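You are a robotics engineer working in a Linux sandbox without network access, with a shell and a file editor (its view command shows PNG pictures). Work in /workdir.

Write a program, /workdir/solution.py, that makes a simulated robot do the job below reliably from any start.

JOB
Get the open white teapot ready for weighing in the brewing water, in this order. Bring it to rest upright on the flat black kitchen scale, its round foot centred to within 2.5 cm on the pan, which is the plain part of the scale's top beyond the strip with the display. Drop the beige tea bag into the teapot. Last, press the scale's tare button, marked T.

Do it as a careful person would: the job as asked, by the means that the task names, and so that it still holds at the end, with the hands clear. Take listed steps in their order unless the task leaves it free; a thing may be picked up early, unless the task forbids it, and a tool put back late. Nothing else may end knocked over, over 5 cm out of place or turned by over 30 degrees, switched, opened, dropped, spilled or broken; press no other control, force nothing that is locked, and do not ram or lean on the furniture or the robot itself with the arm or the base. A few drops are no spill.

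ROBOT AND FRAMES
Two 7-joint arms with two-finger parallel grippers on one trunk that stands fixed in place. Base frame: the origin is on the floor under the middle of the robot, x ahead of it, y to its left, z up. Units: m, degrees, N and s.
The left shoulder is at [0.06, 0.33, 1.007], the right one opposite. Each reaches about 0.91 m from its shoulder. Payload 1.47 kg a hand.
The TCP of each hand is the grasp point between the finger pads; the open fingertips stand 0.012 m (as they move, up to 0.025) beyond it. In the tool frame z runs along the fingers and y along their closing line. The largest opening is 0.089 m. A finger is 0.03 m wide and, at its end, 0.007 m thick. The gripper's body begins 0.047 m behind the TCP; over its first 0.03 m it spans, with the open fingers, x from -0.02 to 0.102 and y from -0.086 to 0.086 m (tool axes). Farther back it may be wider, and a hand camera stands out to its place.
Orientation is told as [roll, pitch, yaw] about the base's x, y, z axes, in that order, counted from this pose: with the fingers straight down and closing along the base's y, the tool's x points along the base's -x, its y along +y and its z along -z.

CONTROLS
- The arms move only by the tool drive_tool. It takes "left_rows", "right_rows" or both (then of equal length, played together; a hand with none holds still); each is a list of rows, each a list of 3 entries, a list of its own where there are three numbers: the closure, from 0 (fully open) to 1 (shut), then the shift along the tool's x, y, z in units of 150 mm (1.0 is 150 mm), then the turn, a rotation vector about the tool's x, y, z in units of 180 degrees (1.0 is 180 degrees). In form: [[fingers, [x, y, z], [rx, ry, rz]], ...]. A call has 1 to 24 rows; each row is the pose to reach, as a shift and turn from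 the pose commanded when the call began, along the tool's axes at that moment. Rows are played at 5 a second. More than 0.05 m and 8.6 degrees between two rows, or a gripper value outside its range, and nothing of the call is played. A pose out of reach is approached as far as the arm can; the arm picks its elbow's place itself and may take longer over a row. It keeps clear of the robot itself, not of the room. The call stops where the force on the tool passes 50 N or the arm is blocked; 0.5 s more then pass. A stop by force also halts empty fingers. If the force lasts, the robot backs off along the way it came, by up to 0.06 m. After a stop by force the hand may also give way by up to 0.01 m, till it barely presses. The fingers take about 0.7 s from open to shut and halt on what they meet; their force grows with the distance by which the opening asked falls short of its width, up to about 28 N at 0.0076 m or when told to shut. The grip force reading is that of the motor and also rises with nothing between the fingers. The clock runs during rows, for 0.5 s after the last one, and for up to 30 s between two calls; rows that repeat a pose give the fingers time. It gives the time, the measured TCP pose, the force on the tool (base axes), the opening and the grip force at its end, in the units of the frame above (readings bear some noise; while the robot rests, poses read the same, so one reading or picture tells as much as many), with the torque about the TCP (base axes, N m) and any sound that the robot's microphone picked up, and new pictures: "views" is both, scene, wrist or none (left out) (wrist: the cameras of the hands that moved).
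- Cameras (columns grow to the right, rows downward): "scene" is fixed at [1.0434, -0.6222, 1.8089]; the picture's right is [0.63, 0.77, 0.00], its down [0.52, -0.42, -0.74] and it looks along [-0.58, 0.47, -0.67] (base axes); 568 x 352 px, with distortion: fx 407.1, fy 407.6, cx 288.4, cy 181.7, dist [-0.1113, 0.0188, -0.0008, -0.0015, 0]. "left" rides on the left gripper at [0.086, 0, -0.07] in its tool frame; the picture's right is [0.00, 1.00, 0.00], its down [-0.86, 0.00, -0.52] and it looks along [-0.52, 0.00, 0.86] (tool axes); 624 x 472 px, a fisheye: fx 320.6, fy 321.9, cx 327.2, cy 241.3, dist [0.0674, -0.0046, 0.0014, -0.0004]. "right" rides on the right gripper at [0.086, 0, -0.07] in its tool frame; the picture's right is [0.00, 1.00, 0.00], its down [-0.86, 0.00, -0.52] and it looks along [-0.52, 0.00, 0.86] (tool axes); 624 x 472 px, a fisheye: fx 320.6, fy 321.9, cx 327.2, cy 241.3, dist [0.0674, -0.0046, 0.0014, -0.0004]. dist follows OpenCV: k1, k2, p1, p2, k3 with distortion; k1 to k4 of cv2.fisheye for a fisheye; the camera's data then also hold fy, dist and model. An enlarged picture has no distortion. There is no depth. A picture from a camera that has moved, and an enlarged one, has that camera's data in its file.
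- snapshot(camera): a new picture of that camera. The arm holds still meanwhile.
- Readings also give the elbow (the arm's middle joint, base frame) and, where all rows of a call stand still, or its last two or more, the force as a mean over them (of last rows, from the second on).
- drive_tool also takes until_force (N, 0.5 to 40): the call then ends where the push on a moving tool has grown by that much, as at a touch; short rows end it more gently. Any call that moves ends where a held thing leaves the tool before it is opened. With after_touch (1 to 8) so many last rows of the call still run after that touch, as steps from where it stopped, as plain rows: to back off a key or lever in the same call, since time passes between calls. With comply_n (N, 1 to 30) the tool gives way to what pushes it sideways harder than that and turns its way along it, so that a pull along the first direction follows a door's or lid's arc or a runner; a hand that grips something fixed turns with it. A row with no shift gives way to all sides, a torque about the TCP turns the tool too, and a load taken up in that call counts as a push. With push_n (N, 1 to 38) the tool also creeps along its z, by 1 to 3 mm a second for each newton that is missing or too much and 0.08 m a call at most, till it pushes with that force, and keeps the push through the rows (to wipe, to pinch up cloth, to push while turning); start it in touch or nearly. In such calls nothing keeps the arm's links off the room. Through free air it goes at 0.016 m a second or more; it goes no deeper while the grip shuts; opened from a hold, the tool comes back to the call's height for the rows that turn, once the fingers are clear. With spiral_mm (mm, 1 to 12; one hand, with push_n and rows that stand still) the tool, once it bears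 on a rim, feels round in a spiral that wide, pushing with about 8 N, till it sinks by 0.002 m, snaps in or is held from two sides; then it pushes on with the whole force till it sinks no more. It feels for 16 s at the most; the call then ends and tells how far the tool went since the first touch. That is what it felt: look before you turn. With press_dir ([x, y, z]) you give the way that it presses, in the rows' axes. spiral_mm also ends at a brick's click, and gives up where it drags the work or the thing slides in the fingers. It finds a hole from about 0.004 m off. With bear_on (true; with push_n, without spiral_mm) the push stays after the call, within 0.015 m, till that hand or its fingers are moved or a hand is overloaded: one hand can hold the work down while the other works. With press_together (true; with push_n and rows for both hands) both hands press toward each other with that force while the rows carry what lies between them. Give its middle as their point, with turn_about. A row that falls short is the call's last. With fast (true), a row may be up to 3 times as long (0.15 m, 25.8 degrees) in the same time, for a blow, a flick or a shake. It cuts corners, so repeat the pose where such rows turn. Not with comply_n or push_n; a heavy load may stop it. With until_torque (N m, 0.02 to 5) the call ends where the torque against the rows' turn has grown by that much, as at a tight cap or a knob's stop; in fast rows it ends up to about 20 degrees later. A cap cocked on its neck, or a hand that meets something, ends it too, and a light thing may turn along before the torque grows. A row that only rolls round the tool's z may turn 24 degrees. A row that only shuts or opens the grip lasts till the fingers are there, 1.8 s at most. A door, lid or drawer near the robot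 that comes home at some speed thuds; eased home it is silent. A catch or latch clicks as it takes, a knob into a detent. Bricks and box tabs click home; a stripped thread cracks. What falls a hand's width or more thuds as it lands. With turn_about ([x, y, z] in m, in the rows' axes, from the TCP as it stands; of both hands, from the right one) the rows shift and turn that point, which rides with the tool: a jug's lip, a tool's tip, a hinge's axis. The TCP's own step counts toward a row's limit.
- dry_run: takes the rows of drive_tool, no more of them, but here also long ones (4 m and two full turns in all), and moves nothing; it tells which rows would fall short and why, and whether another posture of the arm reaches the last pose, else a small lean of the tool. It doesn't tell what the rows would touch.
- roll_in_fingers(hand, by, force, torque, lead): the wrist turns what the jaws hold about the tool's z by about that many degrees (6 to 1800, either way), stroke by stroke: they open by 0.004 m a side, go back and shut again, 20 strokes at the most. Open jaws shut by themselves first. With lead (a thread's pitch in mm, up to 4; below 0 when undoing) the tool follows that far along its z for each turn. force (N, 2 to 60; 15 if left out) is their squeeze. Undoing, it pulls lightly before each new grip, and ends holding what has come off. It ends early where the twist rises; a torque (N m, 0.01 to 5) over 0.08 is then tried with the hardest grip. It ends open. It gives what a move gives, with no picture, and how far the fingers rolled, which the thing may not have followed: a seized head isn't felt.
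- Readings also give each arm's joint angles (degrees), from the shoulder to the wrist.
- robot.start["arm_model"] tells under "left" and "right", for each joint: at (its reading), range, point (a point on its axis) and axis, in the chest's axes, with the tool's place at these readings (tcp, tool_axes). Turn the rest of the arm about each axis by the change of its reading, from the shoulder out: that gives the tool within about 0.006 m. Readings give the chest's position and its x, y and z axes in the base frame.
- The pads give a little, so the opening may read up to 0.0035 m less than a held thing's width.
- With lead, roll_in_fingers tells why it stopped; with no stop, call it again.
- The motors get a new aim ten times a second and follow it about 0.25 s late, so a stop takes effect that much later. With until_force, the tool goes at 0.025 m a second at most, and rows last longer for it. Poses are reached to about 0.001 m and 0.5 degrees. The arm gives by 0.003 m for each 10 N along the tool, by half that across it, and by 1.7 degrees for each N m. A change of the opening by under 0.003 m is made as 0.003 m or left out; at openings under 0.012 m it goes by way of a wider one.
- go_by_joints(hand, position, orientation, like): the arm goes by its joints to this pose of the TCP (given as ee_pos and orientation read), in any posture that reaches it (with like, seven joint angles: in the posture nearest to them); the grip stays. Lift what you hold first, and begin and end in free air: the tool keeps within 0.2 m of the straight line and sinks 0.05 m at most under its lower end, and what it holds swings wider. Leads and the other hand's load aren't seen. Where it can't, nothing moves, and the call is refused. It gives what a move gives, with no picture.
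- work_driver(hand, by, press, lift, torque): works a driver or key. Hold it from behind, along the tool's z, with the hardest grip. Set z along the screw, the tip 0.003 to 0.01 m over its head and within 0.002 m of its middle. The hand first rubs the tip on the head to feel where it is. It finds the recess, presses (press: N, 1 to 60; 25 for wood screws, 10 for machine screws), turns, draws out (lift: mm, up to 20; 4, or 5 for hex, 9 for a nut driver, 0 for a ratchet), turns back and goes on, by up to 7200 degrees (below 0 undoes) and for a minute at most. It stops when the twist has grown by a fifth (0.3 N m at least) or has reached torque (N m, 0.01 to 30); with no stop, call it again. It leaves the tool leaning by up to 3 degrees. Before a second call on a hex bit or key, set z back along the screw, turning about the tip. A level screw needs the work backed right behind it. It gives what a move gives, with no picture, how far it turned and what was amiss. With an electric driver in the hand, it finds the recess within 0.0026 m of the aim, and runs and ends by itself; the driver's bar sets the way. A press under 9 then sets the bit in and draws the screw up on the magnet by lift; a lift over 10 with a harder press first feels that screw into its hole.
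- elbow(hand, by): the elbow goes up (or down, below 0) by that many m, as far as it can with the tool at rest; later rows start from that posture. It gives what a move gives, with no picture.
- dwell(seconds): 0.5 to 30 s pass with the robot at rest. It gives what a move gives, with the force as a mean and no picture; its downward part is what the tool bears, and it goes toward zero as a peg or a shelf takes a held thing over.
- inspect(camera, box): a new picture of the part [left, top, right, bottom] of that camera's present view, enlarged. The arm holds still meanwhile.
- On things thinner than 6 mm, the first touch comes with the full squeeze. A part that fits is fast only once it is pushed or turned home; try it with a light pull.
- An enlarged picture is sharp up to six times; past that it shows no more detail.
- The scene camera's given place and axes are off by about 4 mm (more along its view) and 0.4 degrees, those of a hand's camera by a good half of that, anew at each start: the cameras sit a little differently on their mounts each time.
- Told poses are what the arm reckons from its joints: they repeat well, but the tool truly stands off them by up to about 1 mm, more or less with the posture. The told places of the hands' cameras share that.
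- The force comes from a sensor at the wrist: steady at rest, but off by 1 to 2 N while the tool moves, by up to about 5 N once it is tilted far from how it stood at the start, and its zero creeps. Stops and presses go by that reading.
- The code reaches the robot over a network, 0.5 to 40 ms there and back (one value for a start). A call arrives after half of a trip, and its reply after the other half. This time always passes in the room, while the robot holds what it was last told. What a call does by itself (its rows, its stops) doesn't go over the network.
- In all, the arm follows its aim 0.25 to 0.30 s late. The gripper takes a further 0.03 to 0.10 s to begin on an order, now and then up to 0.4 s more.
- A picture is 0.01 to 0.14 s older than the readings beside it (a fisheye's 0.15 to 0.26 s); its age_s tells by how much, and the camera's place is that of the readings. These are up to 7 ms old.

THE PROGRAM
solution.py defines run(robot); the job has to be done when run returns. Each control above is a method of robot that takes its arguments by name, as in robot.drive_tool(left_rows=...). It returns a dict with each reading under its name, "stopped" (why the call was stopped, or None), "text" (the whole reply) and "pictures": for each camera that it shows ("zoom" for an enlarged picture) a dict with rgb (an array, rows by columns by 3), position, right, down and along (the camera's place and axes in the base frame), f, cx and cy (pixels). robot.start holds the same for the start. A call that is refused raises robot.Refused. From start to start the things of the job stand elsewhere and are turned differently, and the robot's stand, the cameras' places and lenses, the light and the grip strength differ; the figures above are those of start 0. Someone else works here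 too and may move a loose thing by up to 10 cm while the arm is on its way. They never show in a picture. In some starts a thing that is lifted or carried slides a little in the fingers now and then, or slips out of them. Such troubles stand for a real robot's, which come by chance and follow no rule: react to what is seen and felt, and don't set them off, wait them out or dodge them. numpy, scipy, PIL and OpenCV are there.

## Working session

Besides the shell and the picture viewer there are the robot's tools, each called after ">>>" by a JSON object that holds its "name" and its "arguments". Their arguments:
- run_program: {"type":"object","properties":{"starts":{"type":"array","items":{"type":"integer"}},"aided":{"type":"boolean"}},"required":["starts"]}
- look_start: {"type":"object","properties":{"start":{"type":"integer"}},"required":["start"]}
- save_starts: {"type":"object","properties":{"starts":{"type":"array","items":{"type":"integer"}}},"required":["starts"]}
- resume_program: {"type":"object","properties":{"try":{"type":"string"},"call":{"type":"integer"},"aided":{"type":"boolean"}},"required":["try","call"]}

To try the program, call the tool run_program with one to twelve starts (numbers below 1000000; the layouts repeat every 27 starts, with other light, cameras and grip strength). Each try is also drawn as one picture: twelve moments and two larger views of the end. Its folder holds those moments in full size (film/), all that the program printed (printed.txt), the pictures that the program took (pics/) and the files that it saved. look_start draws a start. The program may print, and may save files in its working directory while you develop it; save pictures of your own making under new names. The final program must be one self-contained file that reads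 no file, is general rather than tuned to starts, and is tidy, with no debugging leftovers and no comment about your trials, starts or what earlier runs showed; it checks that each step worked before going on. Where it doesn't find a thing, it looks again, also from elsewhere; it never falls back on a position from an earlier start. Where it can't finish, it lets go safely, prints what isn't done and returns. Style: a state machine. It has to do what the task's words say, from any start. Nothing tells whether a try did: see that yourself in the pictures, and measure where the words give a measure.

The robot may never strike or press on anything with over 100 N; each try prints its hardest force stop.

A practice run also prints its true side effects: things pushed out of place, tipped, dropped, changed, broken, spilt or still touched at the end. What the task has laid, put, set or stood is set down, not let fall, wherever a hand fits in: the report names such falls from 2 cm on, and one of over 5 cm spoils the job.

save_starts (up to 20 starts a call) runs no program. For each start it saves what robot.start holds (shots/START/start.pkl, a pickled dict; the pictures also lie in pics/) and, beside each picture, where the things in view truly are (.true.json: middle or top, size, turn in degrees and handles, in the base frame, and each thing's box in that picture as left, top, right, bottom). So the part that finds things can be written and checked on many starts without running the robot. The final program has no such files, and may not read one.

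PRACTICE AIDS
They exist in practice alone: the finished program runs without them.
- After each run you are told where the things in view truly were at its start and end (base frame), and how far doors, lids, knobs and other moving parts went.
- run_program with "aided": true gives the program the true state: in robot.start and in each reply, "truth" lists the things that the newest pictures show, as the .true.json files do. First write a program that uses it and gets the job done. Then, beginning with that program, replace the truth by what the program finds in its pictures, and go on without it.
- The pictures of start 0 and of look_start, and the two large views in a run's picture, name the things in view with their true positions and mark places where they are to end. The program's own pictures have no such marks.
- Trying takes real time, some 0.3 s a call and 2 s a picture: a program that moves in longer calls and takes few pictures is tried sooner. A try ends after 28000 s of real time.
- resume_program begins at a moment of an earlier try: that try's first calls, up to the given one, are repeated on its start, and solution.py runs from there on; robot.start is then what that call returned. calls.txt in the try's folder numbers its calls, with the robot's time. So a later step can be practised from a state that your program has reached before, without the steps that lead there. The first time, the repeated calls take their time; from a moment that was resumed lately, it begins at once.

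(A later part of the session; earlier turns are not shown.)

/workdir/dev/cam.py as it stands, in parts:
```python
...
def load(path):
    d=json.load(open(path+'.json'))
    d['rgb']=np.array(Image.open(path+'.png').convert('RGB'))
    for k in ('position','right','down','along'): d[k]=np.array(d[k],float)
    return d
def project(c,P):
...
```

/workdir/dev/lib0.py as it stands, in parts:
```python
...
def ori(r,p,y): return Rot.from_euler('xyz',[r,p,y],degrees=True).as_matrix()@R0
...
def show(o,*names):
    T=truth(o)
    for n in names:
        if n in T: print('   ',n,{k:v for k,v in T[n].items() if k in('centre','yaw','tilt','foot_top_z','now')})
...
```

View /tmp/m.png

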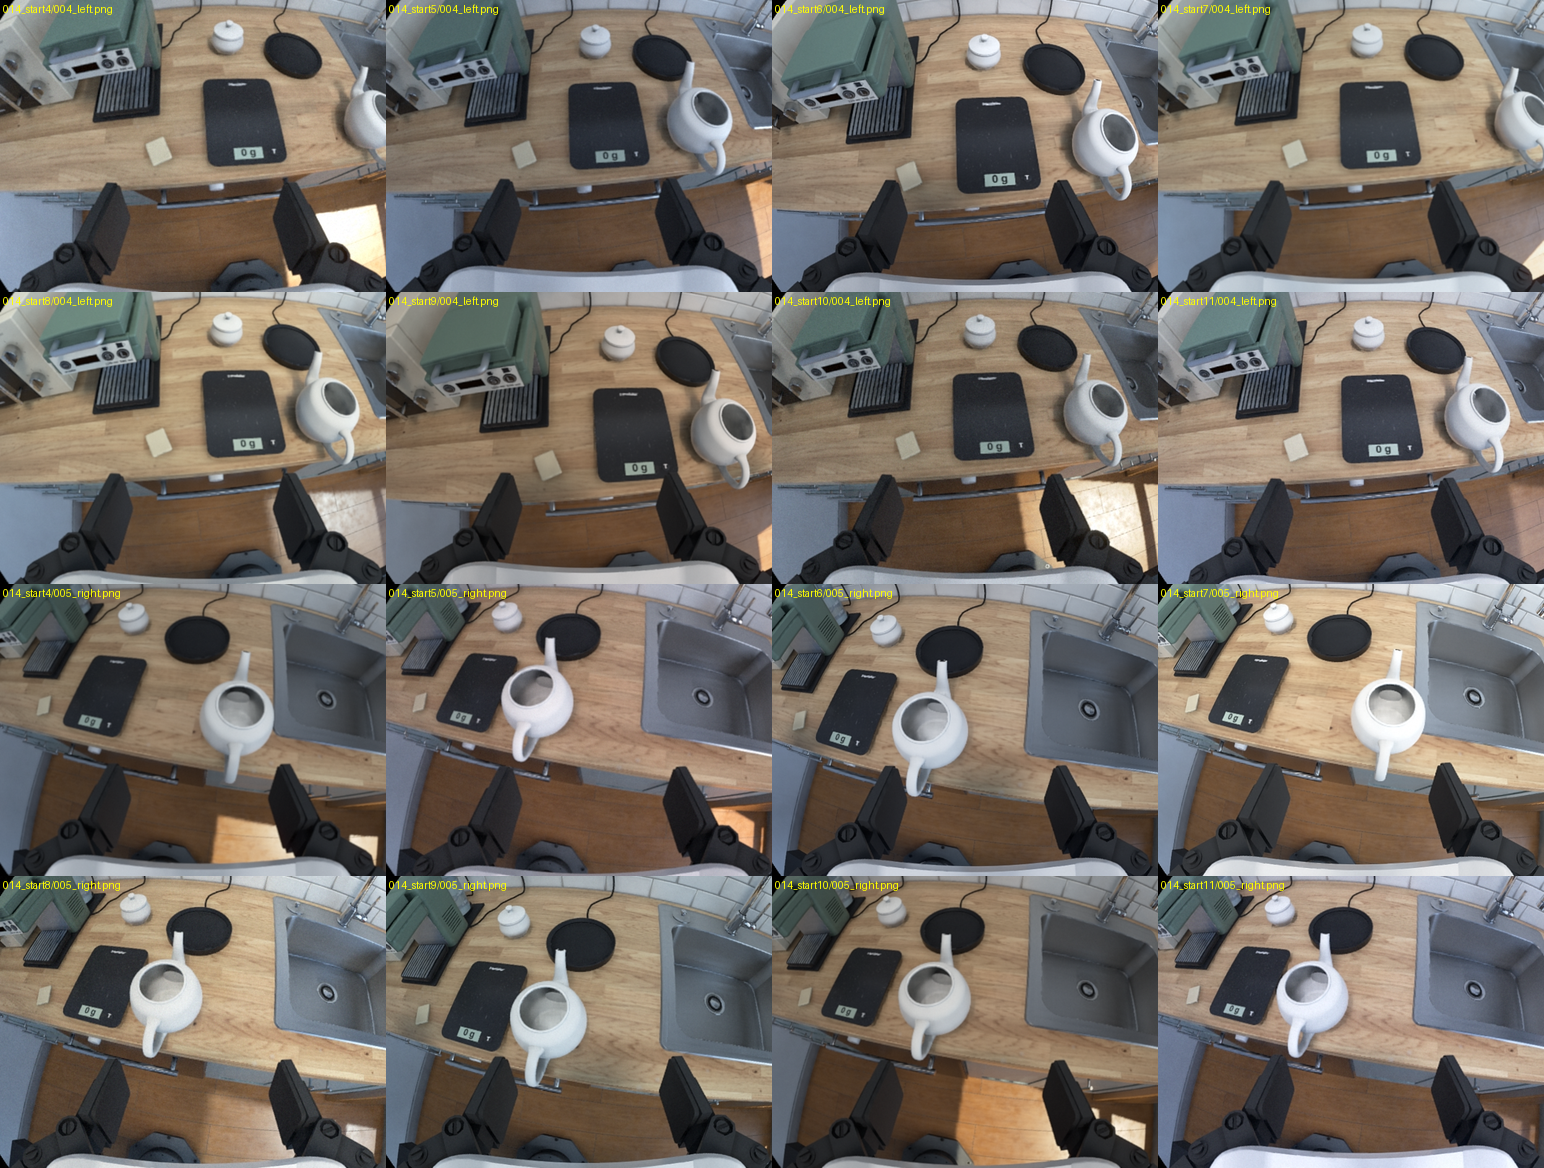

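```bash
cd /workdir && cat > dev/data.py <<'EOF'
import glob,os,pickle,json,numpy as np
from PIL import Image
def pic(path):
    d=json.load(open(path+'.json')); d['rgb']=np.array(Image.open(path+'.png').convert('RGB')); return d
def items(pattern='runs/014_*',cams=('left','right')):
    for r in sorted(glob.glob('/workdir/'+pattern)):
        if not os.path.exists(r+'/log.pkl'): continue
        L=pickle.load(open(r+'/log.pkl','rb')); T={}; last=None
        for n in sorted(L):
            o=L[n]
            if 'left_ee_pos' in o: last=o
            seen=set()
            for t in o.get('truth') or []:
                k=t['name']+('_floor' if t['name']=='teapot' and 'top' in t else ''); T[k]=t; seen.add(k)
            for c in cams:
                p=f'{r}/pics/{n+1:03d}_{c}'
                if os.path.exists(p+'.png'): yield dict(path=p,run=os.path.basename(r),n=n+1,cam=c,T=dict(T),seen=seen,o=last)
def tpot(t):
    a=np.radians(t['yaw']+180); u=np.array([np.cos(a),np.sin(a),0]); p=np.array(t['centre'])-0.004*u; p[2]=t['centre'][2]-0.059; return p
EOF
cat > /tmp/t1.py <<'EOF'
import sys; sys.path.insert(0,'/workdir/dev')
from data import *; from cam import *; from lib0 import ori
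import cv2
out=[]
for it in items():
    if it['run']=='014_start6' and it['n'] in (4,9,14,27,30,41):
        c=load(it['path']); o=it['o']; h=it['cam']; p=np.array(o[h+'_ee_pos']); R=ori(*o[h+'_orientation']); w=o[h+'_gripper_width']
        print(it['n'],h,w,np.round(R.T@(c['position']-p),4),np.round(R.T@c['along'],3))
        im=cv2.resize(c['rgb'],None,fx=2,fy=2,interpolation=cv2.INTER_CUBIC)
        im=(255*(im/255.)**0.55).astype(np.uint8)
        tip=np.interp(w,[0,0.03,0.06,0.0888],[0.025,0.024,0.02,0.012])
        for s in(1,-1):
            for q in ([0.015,s*w/2,tip],[-0.015,s*w/2,tip],[0.015,s*(w/2+0.007),tip],[0.015,s*w/2,tip-0.037],[0.015,s*(w/2+0.03),tip-0.055],[0.02,s*0.086,-0.047],[0.02,s*0.0,-0.047]):
                u=project(c,p+R@q)*2+0.5; cv2.circle(im,(int(u[0]),int(u[1])),3,(255,0,0),-1)
        out.append(cv2.resize(im[480:],None,fx=0.62,fy=0.62,interpolation=cv2.INTER_AREA))
Image.fromarray(np.vstack([np.hstack(out[i:i+2]) for i in (0,2,4)])).save('/tmp/m.png')
EOF
python /tmp/t1.py
```

```text
4 left 0.0888 [ 0.0843  0.0002 -0.0689] [-0.518 -0.001  0.856]
9 left 0.0228 [ 0.0842  0.0003 -0.0689] [-0.517 -0.     0.856]
14 left 0.006 [ 0.0845  0.0106 -0.0593] [-0.519  0.014  0.854]
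27 left 0.0888 [0.1255 0.2432 0.052 ] [ 0.058 -0.27   0.961]
41 left 0.0888 [0.1366 0.0469 0.1373] [-0.617  0.024  0.787]Traceback (most recent call last):
  File "/tmp/t1.py", line 16, in <module>
    Image.fromarray(np.vstack([np.hstack(out[i:i+2]) for i in (0,2,4)])).save('/tmp/m.png')
                    ~~~~~~~~~^^^^^^^^^^^^^^^^^^^^^^^^^^^^^^^^^^^^^^^^^^
    return _nx.concatenate(arrs, 0, dtype=dtype, casting=casting)
           ~~~~~~~~~~~~~~~^^^^^^^^^^^^^^^^^^^^^^^^^^^^^^^^^^^^^^^
ValueError: all the input array dimensions except for the concatenation axis must match exactly, but along dimension 1, the array at index 0 has size 1548 and the array at index 2 has size 774
```

View /tmp/m.png

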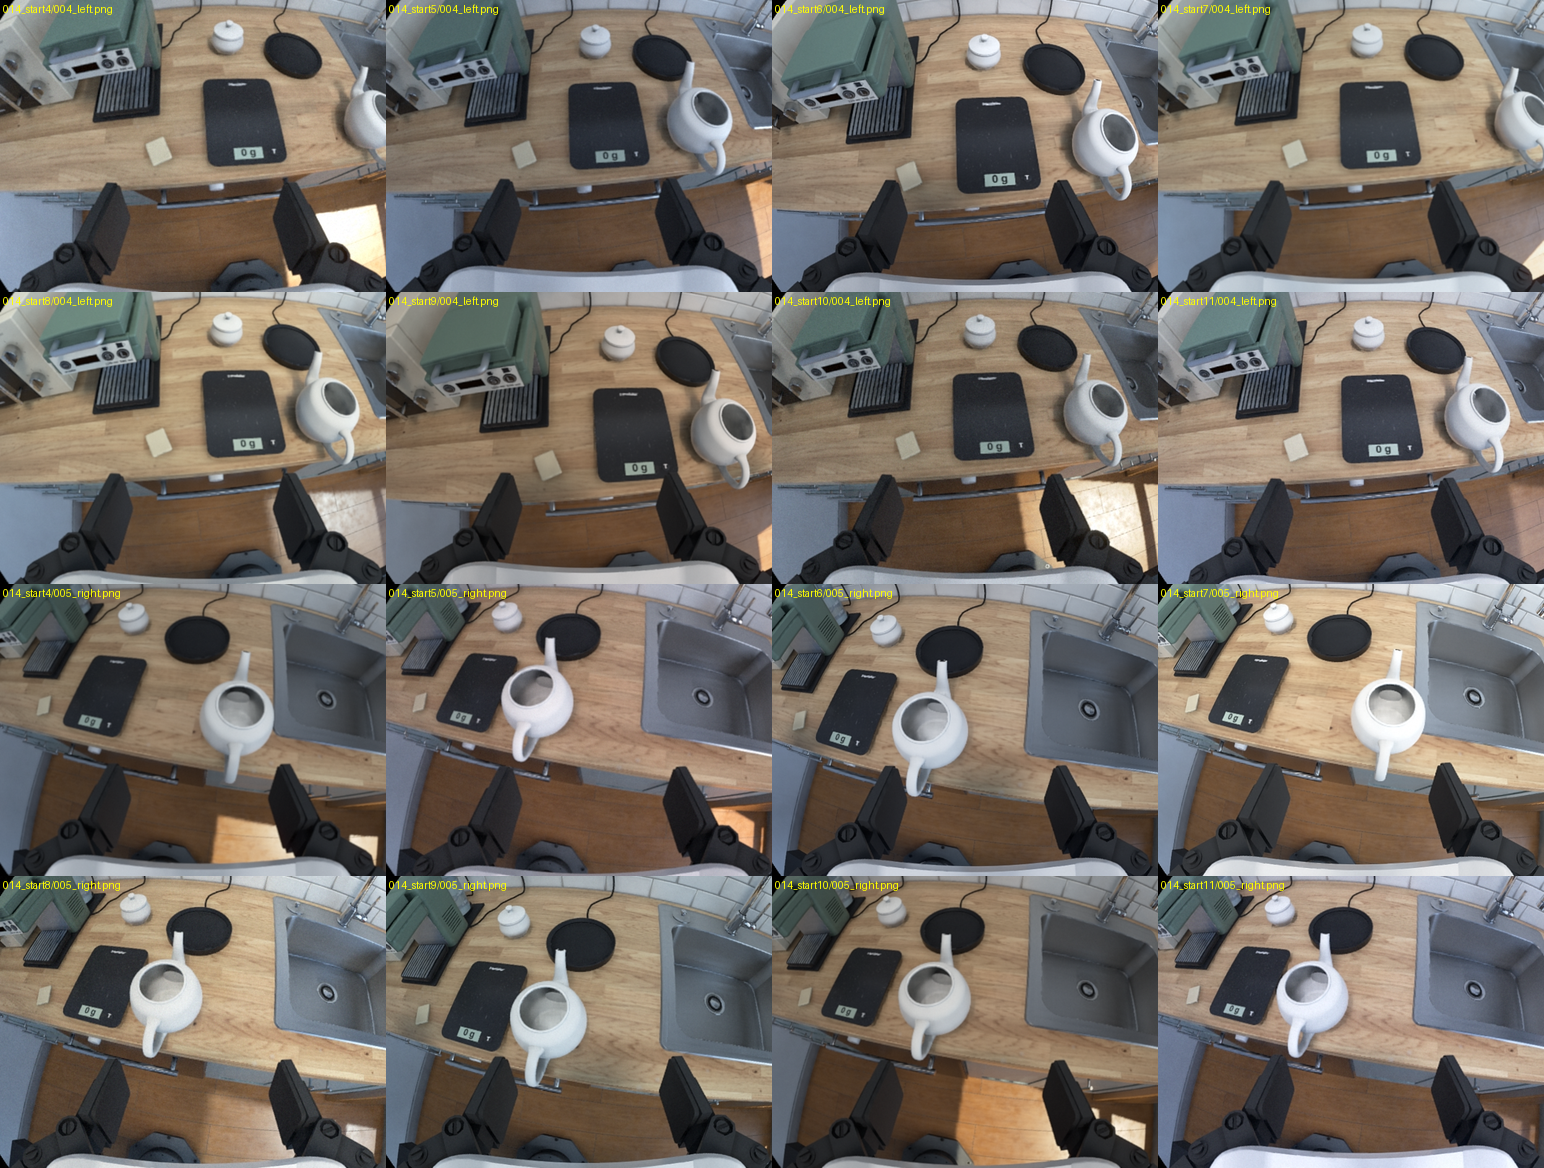

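```bash
cd /workdir && ls runs/014_start6/pics | grep png | tr '\n' ' '; python - <<'EOF'
import pickle,json,glob,numpy as np,sys
sys.path.insert(0,'dev'); from lib0 import ori
L=pickle.load(open('/workdir/runs/014_start6/log.pkl','rb'))
for f in sorted(glob.glob('runs/014_start6/pics/0*_[lr]*.json'))[2:]:
    d=json.load(open(f)); h=f.split('_')[-1][:-5]
    e={n:np.linalg.norm(np.array(o[h+'_ee_pos'])+ori(*o[h+'_orientation'])@[0.085,0,-0.069]-d['position']) for n,o in L.items() if h+'_ee_pos' in o}
    print(f[-14:-5].split('/')[-1],[n for n in e if e[n]<0.005][:3],end='; ')
print([ (n,'left_ee_pos' in o) for n,o in L.items() if o['call']=='snapshot'])
EOF
```

```text
000_left.png 000_right.png 000_scene.png 004_left.png 005_right.png 006_scene.png 007_right.png 008_scene.png 009_left.png 010_left.png 012_left.png 014_left.png 016_left.png 017_left.png 019_left.png 021_right.png 022_left.png 024_left.png 025_left.png 027_left.png 028_scene.png 029_left.png 030_scene.png 031_left.png 032_left.png 033_left.png 034_left.png 037_left.png 038_left.png 039_scene.png 041_left.png 042_left.png 044_left.png 045_left.png 046_left.png 047_right.png 049_right.png 050_right.png 051_right.png 053_right.png 054_right.png 055_right.png 056_right.png 004_left [2, 6, 39]; 005_right [1, 2, 47]; 007_right [6, 8, 9]; 009_left [8]; 010_left [9]; 012_left [10]; 014_left [12]; 016_left [13]; 017_left [14]; 019_left [16]; 021_right [6, 8, 9]; 022_left [18]; 024_left [20]; 025_left [21]; 027_left [22]; 029_left [24]; 031_left [26]; 032_left [27]; 033_left [28]; 034_left [29, 30, 31]; 037_left [29, 30, 31]; 038_left [32]; 041_left [35]; 042_left [36, 37]; 044_left [36, 37]; 045_left [38]; 046_left [2, 6, 39]; 047_right [40, 45]; 049_right [41, 44]; 050_right [42]; 051_right [43]; 053_right [41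, 44]; 054_right [40, 45]; 055_right [46]; 056_right [1, 2, 47]; [(3, False), (4, False), (5, False), (7, False), (17, False), (23, False), (25, False), (33, False)]
```

```bash
cd /workdir && cat > dev/data.py <<'EOF'
import glob,os,pickle,json,numpy as np
from PIL import Image
from lib0 import ori
def pic(path):
    d=json.load(open(path+'.json')); d['rgb']=np.array(Image.open(path+'.png').convert('RGB')); return d
def items(pattern='runs/014_*'):
    for r in sorted(glob.glob('/workdir/'+pattern)):
        if not os.path.exists(r+'/log.pkl'): continue
        L=pickle.load(open(r+'/log.pkl','rb')); T={}; last=None; S={}
        for n in sorted(L):
            o=L[n]
            if 'left_ee_pos' in o: last=o
            for t in o.get('truth') or []:
                T[t['name']+('_floor' if t['name']=='teapot' and 'top' in t else '')]=t
            S[n]=(last,dict(T),o['call'])
        at=2
        for f in sorted(glob.glob(r+'/pics/*_left.json')+glob.glob(r+'/pics/*_right.json')):
            if '/000_' in f: continue
            d=json.load(open(f)); h=f.split('_')[-1][:-5]
            for n in sorted(S):
                o=S[n][0]
                if n>at and o and np.linalg.norm(np.array(o[h+'_ee_pos'])+ori(*o[h+'_orientation'])@[0.085,0,-0.069]-d['position'])<0.007:
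                    at=n; yield dict(path=f[:-5],run=os.path.basename(r),n=int(os.path.basename(f)[:3]),call=n,cam=h,T=S[n][1],o=o); break
def tpot(t):
    a=np.radians(t['yaw']+180); u=np.array([np.cos(a),np.sin(a),0]); p=np.array(t['centre'])-0.004*u; p[2]=t['centre'][2]-0.059; return p
EOF
sed -i 's/(4,9,14,27,30,41)/(4,9,17,32,38,50)/' /tmp/t1.py; python /tmp/t1.py
```

```text
4 left 0.0888 [ 0.0843  0.0002 -0.0689] [-0.518 -0.001  0.856]
9 left 0.0228 [ 0.0842  0.0003 -0.0689] [-0.517 -0.     0.856]
17 left 0.006 [ 0.0842  0.0001 -0.0691] [-0.517  0.001  0.856]
32 left 0.0655 [ 0.0841  0.0002 -0.0693] [-0.517  0.     0.856]
38 left 0.0336 [ 0.084   0.0002 -0.069 ] [-0.517 -0.001  0.856]
50 right 0.0 [ 0.0851  0.0016 -0.0706] [-0.517  0.     0.856]
```

View /tmp/m.png

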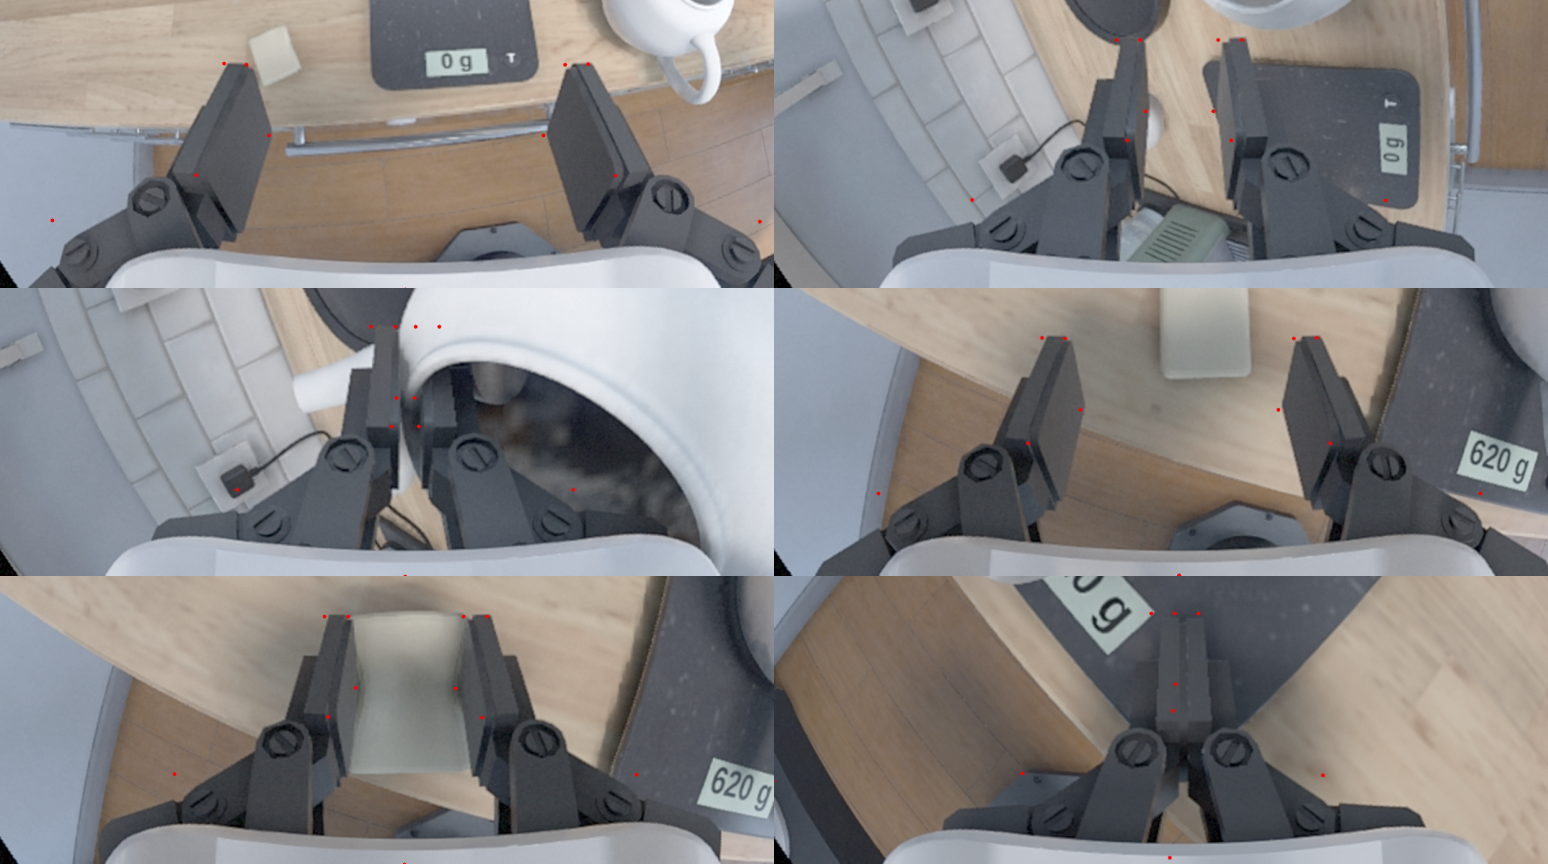

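```bash
mkdir -p /workdir/src && cd /workdir && cat > src/a_head.py <<'EOF'
"""Teapot onto the kitchen scale, tea bag into the teapot, then tare.

A state machine (Job) drives two arms (Arm) by what the wrist cameras show (View).
Things are found by matching their known shapes to a picture; all lengths are in m.
"""
import itertools
from collections import Counter
from dataclasses import dataclass

import cv2
import numpy as np
from scipy.ndimage import map_coordinates
from scipy.optimize import least_squares
from scipy.spatial.transform import Rotation

# Teapot: a ball with a round mouth. Heights count from its foot.
BALL_RADIUS, BALL_HEIGHT = 0.070, 0.060
MOUTH_RADIUS, MOUTH_HEIGHT = 0.0395, 0.112
HANDLE = np.array([[0.082, 0.097], [0.098, 0.094], [0.110, 0.083], [0.115, 0.068], [0.110, 0.052]])
SPOUT = np.array([[-0.085, 0.068], [-0.098, 0.082], [-0.108, 0.098], [-0.118, 0.110]])
POT_WEIGHT = 6.2

# Scale: places on its top, from the pan's middle, away from the display and to the left.
SCALE_SIZE, SCALE_MIDDLE, SCALE_HEIGHT = (0.220, 0.166), (-0.018, 0.0), 0.018
DISPLAY_SIZE, DISPLAY_MIDDLE = (0.026, 0.061), (-0.103, 0.0)
BUTTON, BUTTON_HEIGHT = (-0.104, -0.056), 0.003

BAG_SIZE, BAG_HEIGHT = (0.052, 0.041), 0.008

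FULL_OPENING = 0.0888
UP = np.array([0.0, 0.0, 1.0])


# ---------------------------------------------------------------- geometry

def unit(v):
    return v / np.linalg.norm(v, axis=-1, keepdims=True)


def wrap(angle, period=360.0):
    return (angle + period / 2) % period - period / 2


def heading(azimuth):
    a = np.radians(azimuth)
    return np.stack([np.cos(a), np.sin(a), 0 * a], -1)


def bearing(v):
    return float(np.degrees(np.arctan2(v[1], v[0])))


def apart(a, b):
    """Level distance between two points."""
    return float(np.hypot(a[0] - b[0], a[1] - b[1]))


def turn(axis, angle):
    return Rotation.from_euler(axis, angle, degrees=True).as_matrix()


def aim(azimuth, tilt):
    """Tool axes with the fingers leaning from straight down toward an azimuth, the camera on top."""
    return turn("z", azimuth) @ turn("y", -tilt) @ np.diag([1.0, -1.0, -1.0])


def finger_length(opening):
    """How far the fingertips stand beyond the TCP."""
    return float(np.interp(opening, [0.0, 0.03, 0.06, FULL_OPENING], [0.025, 0.024, 0.020, 0.012]))


def strokes(start, end, count):
    """A line cut into short strokes, as (count, 2, 3)."""
    points = np.linspace(start, end, count + 1)
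    return np.stack([points[:-1], points[1:]], 1)


def circle(centre, axis, radius, count):
    """Strokes anticlockwise round an axis; centre and axis may be arrays of them."""
    u = unit(np.cross(axis, [0.0, 1.0, 0.001]))
    v = np.cross(axis, u)
    a = (np.arange(count)[:, None] + [-0.1, 0.1])[..., None] * 2 * np.pi / count
    centre, u, v, radius = (np.asarray(q)[..., None, None, :] for q in (centre, u, v, radius))
    return centre + radius * (np.cos(a) * u + np.sin(a) * v)


def rectangle(size, middle, corner, count):
    """Strokes anticlockwise round a level rectangle, without its corners, as (4, count, 2, 3)."""
    sides = []
    for k in range(4):
        out, along = heading(90.0 * k), heading(90.0 * k + 90)
        mid = np.array([*middle, 0.0]) + out * size[k % 2] / 2
        half = along * (size[1 - k % 2] / 2 - corner)
        sides.append(strokes(mid - half, mid + half, count))
    return np.array(sides)
EOF
cat > src/b_view.py <<'EOF'


# ---------------------------------------------------------------- pictures

@dataclass
class Fit:
    values: np.ndarray
    seen: np.ndarray
    matched: np.ndarray

    def share(self, part=slice(None)):
        """The share of the visible strokes that lie on an edge; 0 if too few are visible."""
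        seen = self.seen[part].sum()
        return self.matched[part].sum() / seen if seen >= 0.25 * len(self.seen[part]) else 0.0


class View:
    """One picture of a wrist camera, in log colour."""

    def __init__(self, picture, shift=0.0):
        self.eye = np.array(picture["position"], float) + shift
        self.axes = np.array([picture[k] for k in ("right", "down", "along")], float)
        self.focal = np.array([picture["f"], picture.get("fy", picture["f"])])
        self.centre = np.array([picture["cx"], picture["cy"]])
        self.lens = picture["dist"] if picture.get("model") == "fisheye" else None
        rgb = cv2.GaussianBlur(np.asarray(picture["rgb"], np.float32), (0, 0), 0.7)
        self.red, self.green, self.blue = np.moveaxis(np.log(rgb + 10), -1, 0)
        rows, columns = np.indices(self.red.shape)
        self.hidden = np.hypot(columns - self.centre[0], rows - self.centre[1]) > 1.1 * self.focal[0]
        if self.lens is None:
            self.hidden[:] = False

    def pixels(self, points):
        q = (points - self.eye) @ self.axes.T
        radius = np.hypot(q[..., 0], q[..., 1]) + 1e-9
        angle = np.arctan2(radius, q[..., 2])
        if self.lens is None:
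            spread = np.tan(np.minimum(angle, 1.5))
        else:
            angle = np.minimum(angle, 1.5)
            spread = angle * np.polyval([*self.lens[::-1], 1.0], angle ** 2)
        return q[..., :2] * (spread / radius)[..., None] * self.focal + self.centre

    def outline_of(self, points):
        """The pixels within the hull of some points."""
        mask = np.zeros(self.hidden.shape, np.uint8)
        cv2.fillConvexPoly(mask, cv2.convexHull(self.pixels(points).reshape(-1, 2).astype(np.int32)), 1)
        return mask > 0

    def masked(self, image, also=False):
        return np.where(self.hidden | also, np.nan, image).astype(np.float32)

    @staticmethod
    def read(image, pixels):
        return map_coordinates(image, [pixels[..., 1], pixels[..., 0]], order=1, cval=np.nan)

    def sample(self, image, points):
        return self.read(image, self.pixels(points))

    def across(self, model):
        """Pixel middles of strokes, and the directions from their left side to their right."""
        ends = self.pixels(model)
        along = unit(ends[..., 1, :] - ends[..., 0, :] + 1e-9)
        return ends.mean(-2), np.stack([-along[..., 1], along[..., 0]], -1)

    def fit(self, image, model, start, slack, reaches, contrast):
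        """Moves a model's strokes, bright on their left, onto the edges of an image.

        model maps values to strokes; slack is how far each value may be off its start;
        reaches are the widths of the search in pixels, round by round.
        """
        start, slack = np.array(start, float), np.array(slack, float)
        values = start
        for reach in reaches:
            middle, normal = self.across(model(values))
            steps = np.arange(-reach - 1.5, reach + 1.6, 0.25)
            profile = self.read(image, middle[:, None] + steps[:, None] * normal[:, None])
            seen = np.isfinite(profile).all(1)
            profile = np.exp(np.nan_to_num(profile))
            drop, steps = (profile[:, :-12] - profile[:, 12:]) / profile.mean(1, keepdims=True), steps[6:-6]
            best = np.argmax(drop * (1 - 0.5 * (steps / reach) ** 2), 1)
            strong = seen & (drop[np.arange(len(best)), best] > contrast)
            edge = middle + steps[best, None] * normal

            def misses(v):
                return ((self.pixels(model(v)).mean(-2) - edge) * normal).sum(-1)

            values = least_squares(lambda v: np.r_[misses(v)[strong], (v - start) / slack], values,
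                                   x_scale=slack, loss="soft_l1", f_scale=max(0.5, reach / 8), max_nfev=15).x
        return Fit(values, seen, strong & (np.abs(misses(values)) < 0.6 * reaches[-1]))


class Plan:
    """A picture laid out on a level plane, for matching flat shapes at any turn."""

    def __init__(self, view, image, centre, half, cell):
        steps = np.arange(-half, half + cell / 2, cell)
        x, y = np.meshgrid(steps, steps, indexing="ij")
        self.points = np.stack([x, y, 0 * x], -1) + centre
        values = view.sample(image, self.points)
        self.seen = np.isfinite(values).astype(np.float32)
        self.values = np.nan_to_num(values).astype(np.float32)
        self.cell = cell

    def box(self, yaw, size, middle=(0.0, 0.0), grow=0.0, extent=0.0):
        """A kernel that covers a turned rectangle."""
        count = int(extent / self.cell)
        steps = np.arange(-count, count + 1) * self.cell
        x, y = np.meshgrid(steps, steps, indexing="ij")
        local = np.stack([x, y], -1) @ turn("z", yaw)[:2, :2] - middle
        inside = (np.array(size) / 2 + grow - np.abs(local)).min(-1)
        return np.clip(inside / self.cell + 0.5, 0, 1).astype(np.float32)

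    def mean(self, kernel, visible=0.4):
        """The mean under a kernel at every place; NaN where too little of it is in view."""
        total, weight = (cv2.filter2D(q, -1, kernel, borderType=cv2.BORDER_CONSTANT)
                         for q in (self.values, self.seen))
        return np.where(weight > visible * kernel.sum(), total / np.maximum(weight, 1e-3), np.nan)

    def best(self, score, yaws):
        """The highest score over all places and turns, its place and its turn."""
        scores = np.nan_to_num([score(yaw) for yaw in yaws], nan=-9.0)
        k, i, j = np.unravel_index(np.argmax(scores), scores.shape)
        return scores[k, i, j], self.points[i, j], float(yaws[k])


def gripper_pixels(view, tcp, axes, opening):
    """The part of a wrist picture that the hand itself covers."""
    tip, pad = finger_length(opening), opening / 2
    mask = np.zeros(view.hidden.shape, bool)
    for side in (1, -1):
        finger = [(pad - 0.003, tip + 0.003), (pad + 0.010, tip + 0.003), (pad - 0.003, tip - 0.05), (pad + 0.02, tip - 0.045)]
        link = [(pad - 0.003, tip - 0.04), (pad + 0.024, tip - 0.04), (0.0, -0.05), (0.08, -0.045), (0.09, -0.07)]
        for part in (finger, link):
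            corners = np.array([(x, side * y, z) for y, z in part for x in (-0.017, 0.019)])
            mask |= view.outline_of(tcp + corners @ axes.T)
    mask[int(view.pixels(tcp + axes @ [0.02, 0.0, -0.038])[1]):] = True
    return mask


FINGER = [0.015, 0.015, 0.012, 0.006]


def finger_strokes(opening, g=None):
    top, low, tip, thick = FINGER if g is None else g
    pad = opening / 2
    corners = [(-low, pad, tip - 0.034), (-low, pad, tip), (top, pad, tip), (top, pad + thick, tip), (top, pad + thick, tip - 0.012)]
    one = np.concatenate([strokes(a, b, n)[1:-1] for a, b, n in zip(corners, corners[1:], (14, 14, 6, 8))])
    return np.concatenate([one[:, ::-1], one * [1, -1, 1]])


def camera_error(view, tcp, axes, opening):
    """How far a camera sits off its told place, in tool axes, as its open fingers show."""
    fingers = finger_strokes(opening)
    fits = [view.fit(view.masked(view.red), lambda v: tcp + (fingers - v) @ axes.T, start, [0.004] * 3, (10, 6, 3, 2), 0.12)
            for start in ([0, 0, 0], [0, 0.003, 0], [0, -0.003, 0], [0.003, 0, 0], [-0.003, 0, 0])]
    return max(fits, key=Fit.share)
EOF
cat > /tmp/t2.py <<'EOF'
import sys; sys.path.insert(0,'/workdir/dev')
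from data import *
from PIL import Image
exec(open('/workdir/src/a_head.py').read()+open('/workdir/src/b_view.py').read())
out=[]
for it in items():
    if it['n'] in (4,5):
        P=pic(it['path']); v=View(P); o=it['o']; h=it['cam']; p=np.array(o[h+'_ee_pos']); R=ori(*o[h+'_orientation']); w=o[h+'_gripper_width']
        f=camera_error(v,p,R,w); print(it['run'],h,np.round(f.values*1000,1),round(f.share(),2))
        im=(255*(P['rgb']/255.)**0.55).astype(np.uint8); im[gripper_pixels(View(P,R@f.values),p,R,w)]+=np.array([0,0,25],np.uint8)
        im=cv2.resize(im,None,fx=3,fy=3,interpolation=cv2.INTER_CUBIC)
        m,nn=v.across(p+(finger_strokes(w)-f.values)@R.T)
        for u,n_,k in zip(m*3+1,nn,f.matched): cv2.line(im,tuple(u.astype(int)),tuple((u+5*n_).astype(int)),(0,255,0) if k else (255,0,0),1)
        out.append(np.hstack([im[820:1400,250:700],im[820:1400,1250:1700]]))
Image.fromarray(np.vstack([np.hstack(out[i:i+2]) for i in (0,8)])).save('/tmp/m.png')
EOF
python /tmp/t2.py
```

```text
014_start10 left [-0.3 -6.2  2.1] 0.21
014_start10 right [ 8.9 -1.  -4. ] 0.22
014_start11 left [-0.4  5.7  5.2] 0.18
014_start11 right [-1.5  2.   3.9] 0.18
014_start4 left [ 6.3 -0.2 -3.8] 0.21
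014_start4 right [-1.9  5.3  4. ] 0.18
014_start5 left [ 10.9  -0.6 -10.3] 0.24
014_start5 right [-2.8  1.3  5.3] 0.18
014_start6 left [-3.5  5.9  8.9] 0.16
014_start6 right [ 10.1  -3.7 -17.5] 0.22
014_start7 left [ 10.4  -0.5 -10.2] 0.22
014_start7 right [ 5.1 -0.7 -5.9] 0.21
014_start8 left [ 7.7 -1.5 -9.7] 0.25
014_start8 right [-0.3 -4.2  3.4] 0.19
014_start9 left [2.5 4.4 0.9] 0.16
014_start9 right [ 3.7 -1.5 -3.2] 0.19
```

View /tmp/m.png

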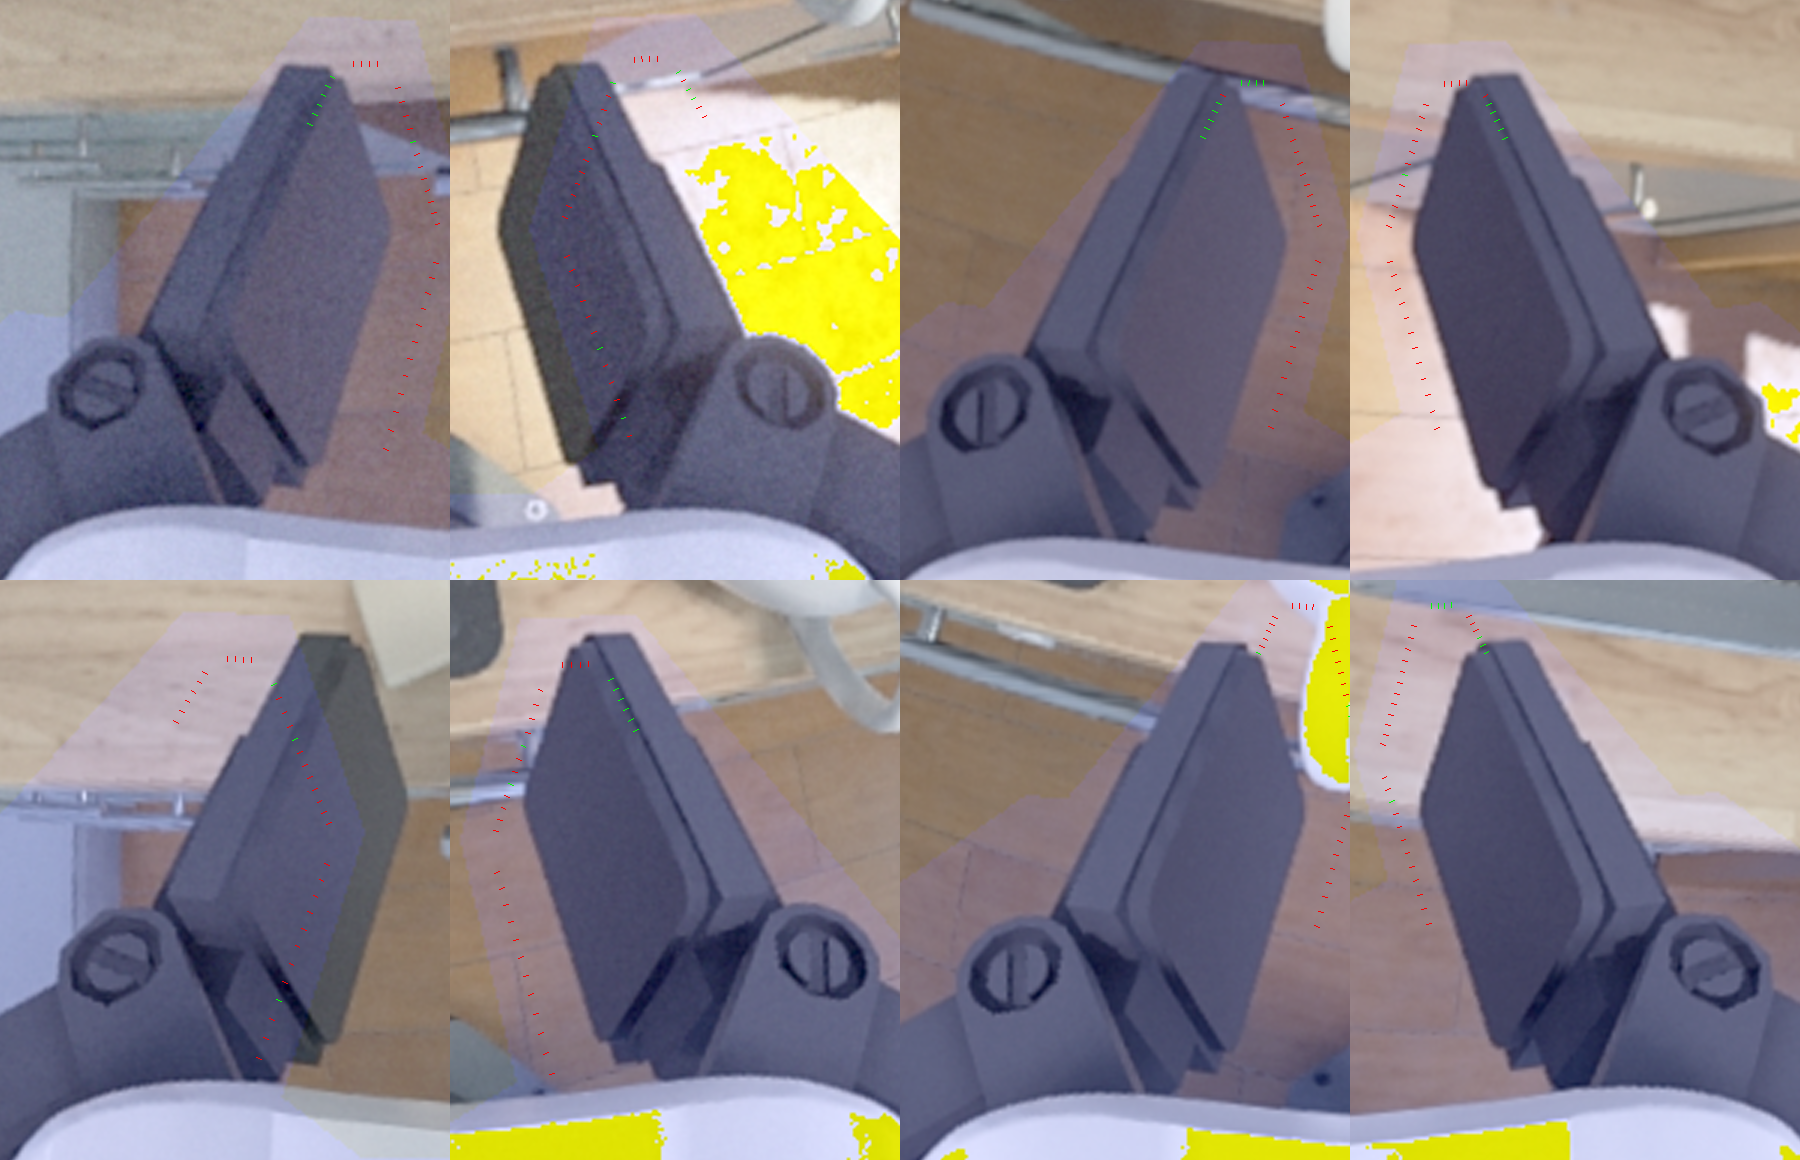

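```bash
cd /workdir && python - <<'EOF'
s=open('src/b_view.py').read()
s=s.replace("return np.concatenate([one[:, ::-1], one * [1, -1, 1]])","return np.concatenate([one, one[:, ::-1] * [1, -1, 1]])")
s=s.replace("(top, pad + thick, tip - 0.012)]","(top, pad + thick, tip - 0.016)]").replace("(14, 14, 6, 8)","(14, 12, 5, 12)")
open('src/b_view.py','w').write(s)
EOF
sed -i 's/im\[gripper_pixels(View(P,R@f.values),p,R,w)\]+=np.array(\[0,0,25\],np.uint8)/im[gripper_pixels(View(P,R@f.values),p,R,w),2]\/\/=2/; s/for i in (0,8)/for i in (8,)/' /tmp/t2.py; python /tmp/t2.py
```

```text
014_start10 left [ 1.4  1.9 -1.3] 0.96
014_start10 right [-1.  -0.1  3.4] 0.96
014_start11 left [ 1.8 -1.1  1.3] 0.91
014_start11 right [-1.8 -3.   0.1] 0.81
014_start4 left [-3.   0.6  3.8] 0.96
014_start4 right [-1.8  0.   0.7] 0.96
014_start5 left [ 0.9  0.4 -4.6] 0.93
014_start5 right [-2.4 -4.2  4.1] 0.94
014_start6 left [-0.7 -1.1 -1. ] 0.91
014_start6 right [-0.7 -2.3  0.9] 0.89
014_start7 left [ 0.2  0.4 -2.2] 0.9
014_start7 right [-2.4 -0.8  1.2] 0.89
014_start8 left [-1.8 -0.5  1.7] 0.91
014_start8 right [-2.   0.3  2.5] 0.89
014_start9 left [ 1.6 -0.5 -4. ] 0.93
014_start9 right [-3.7 -1.4  3.7] 0.94
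```

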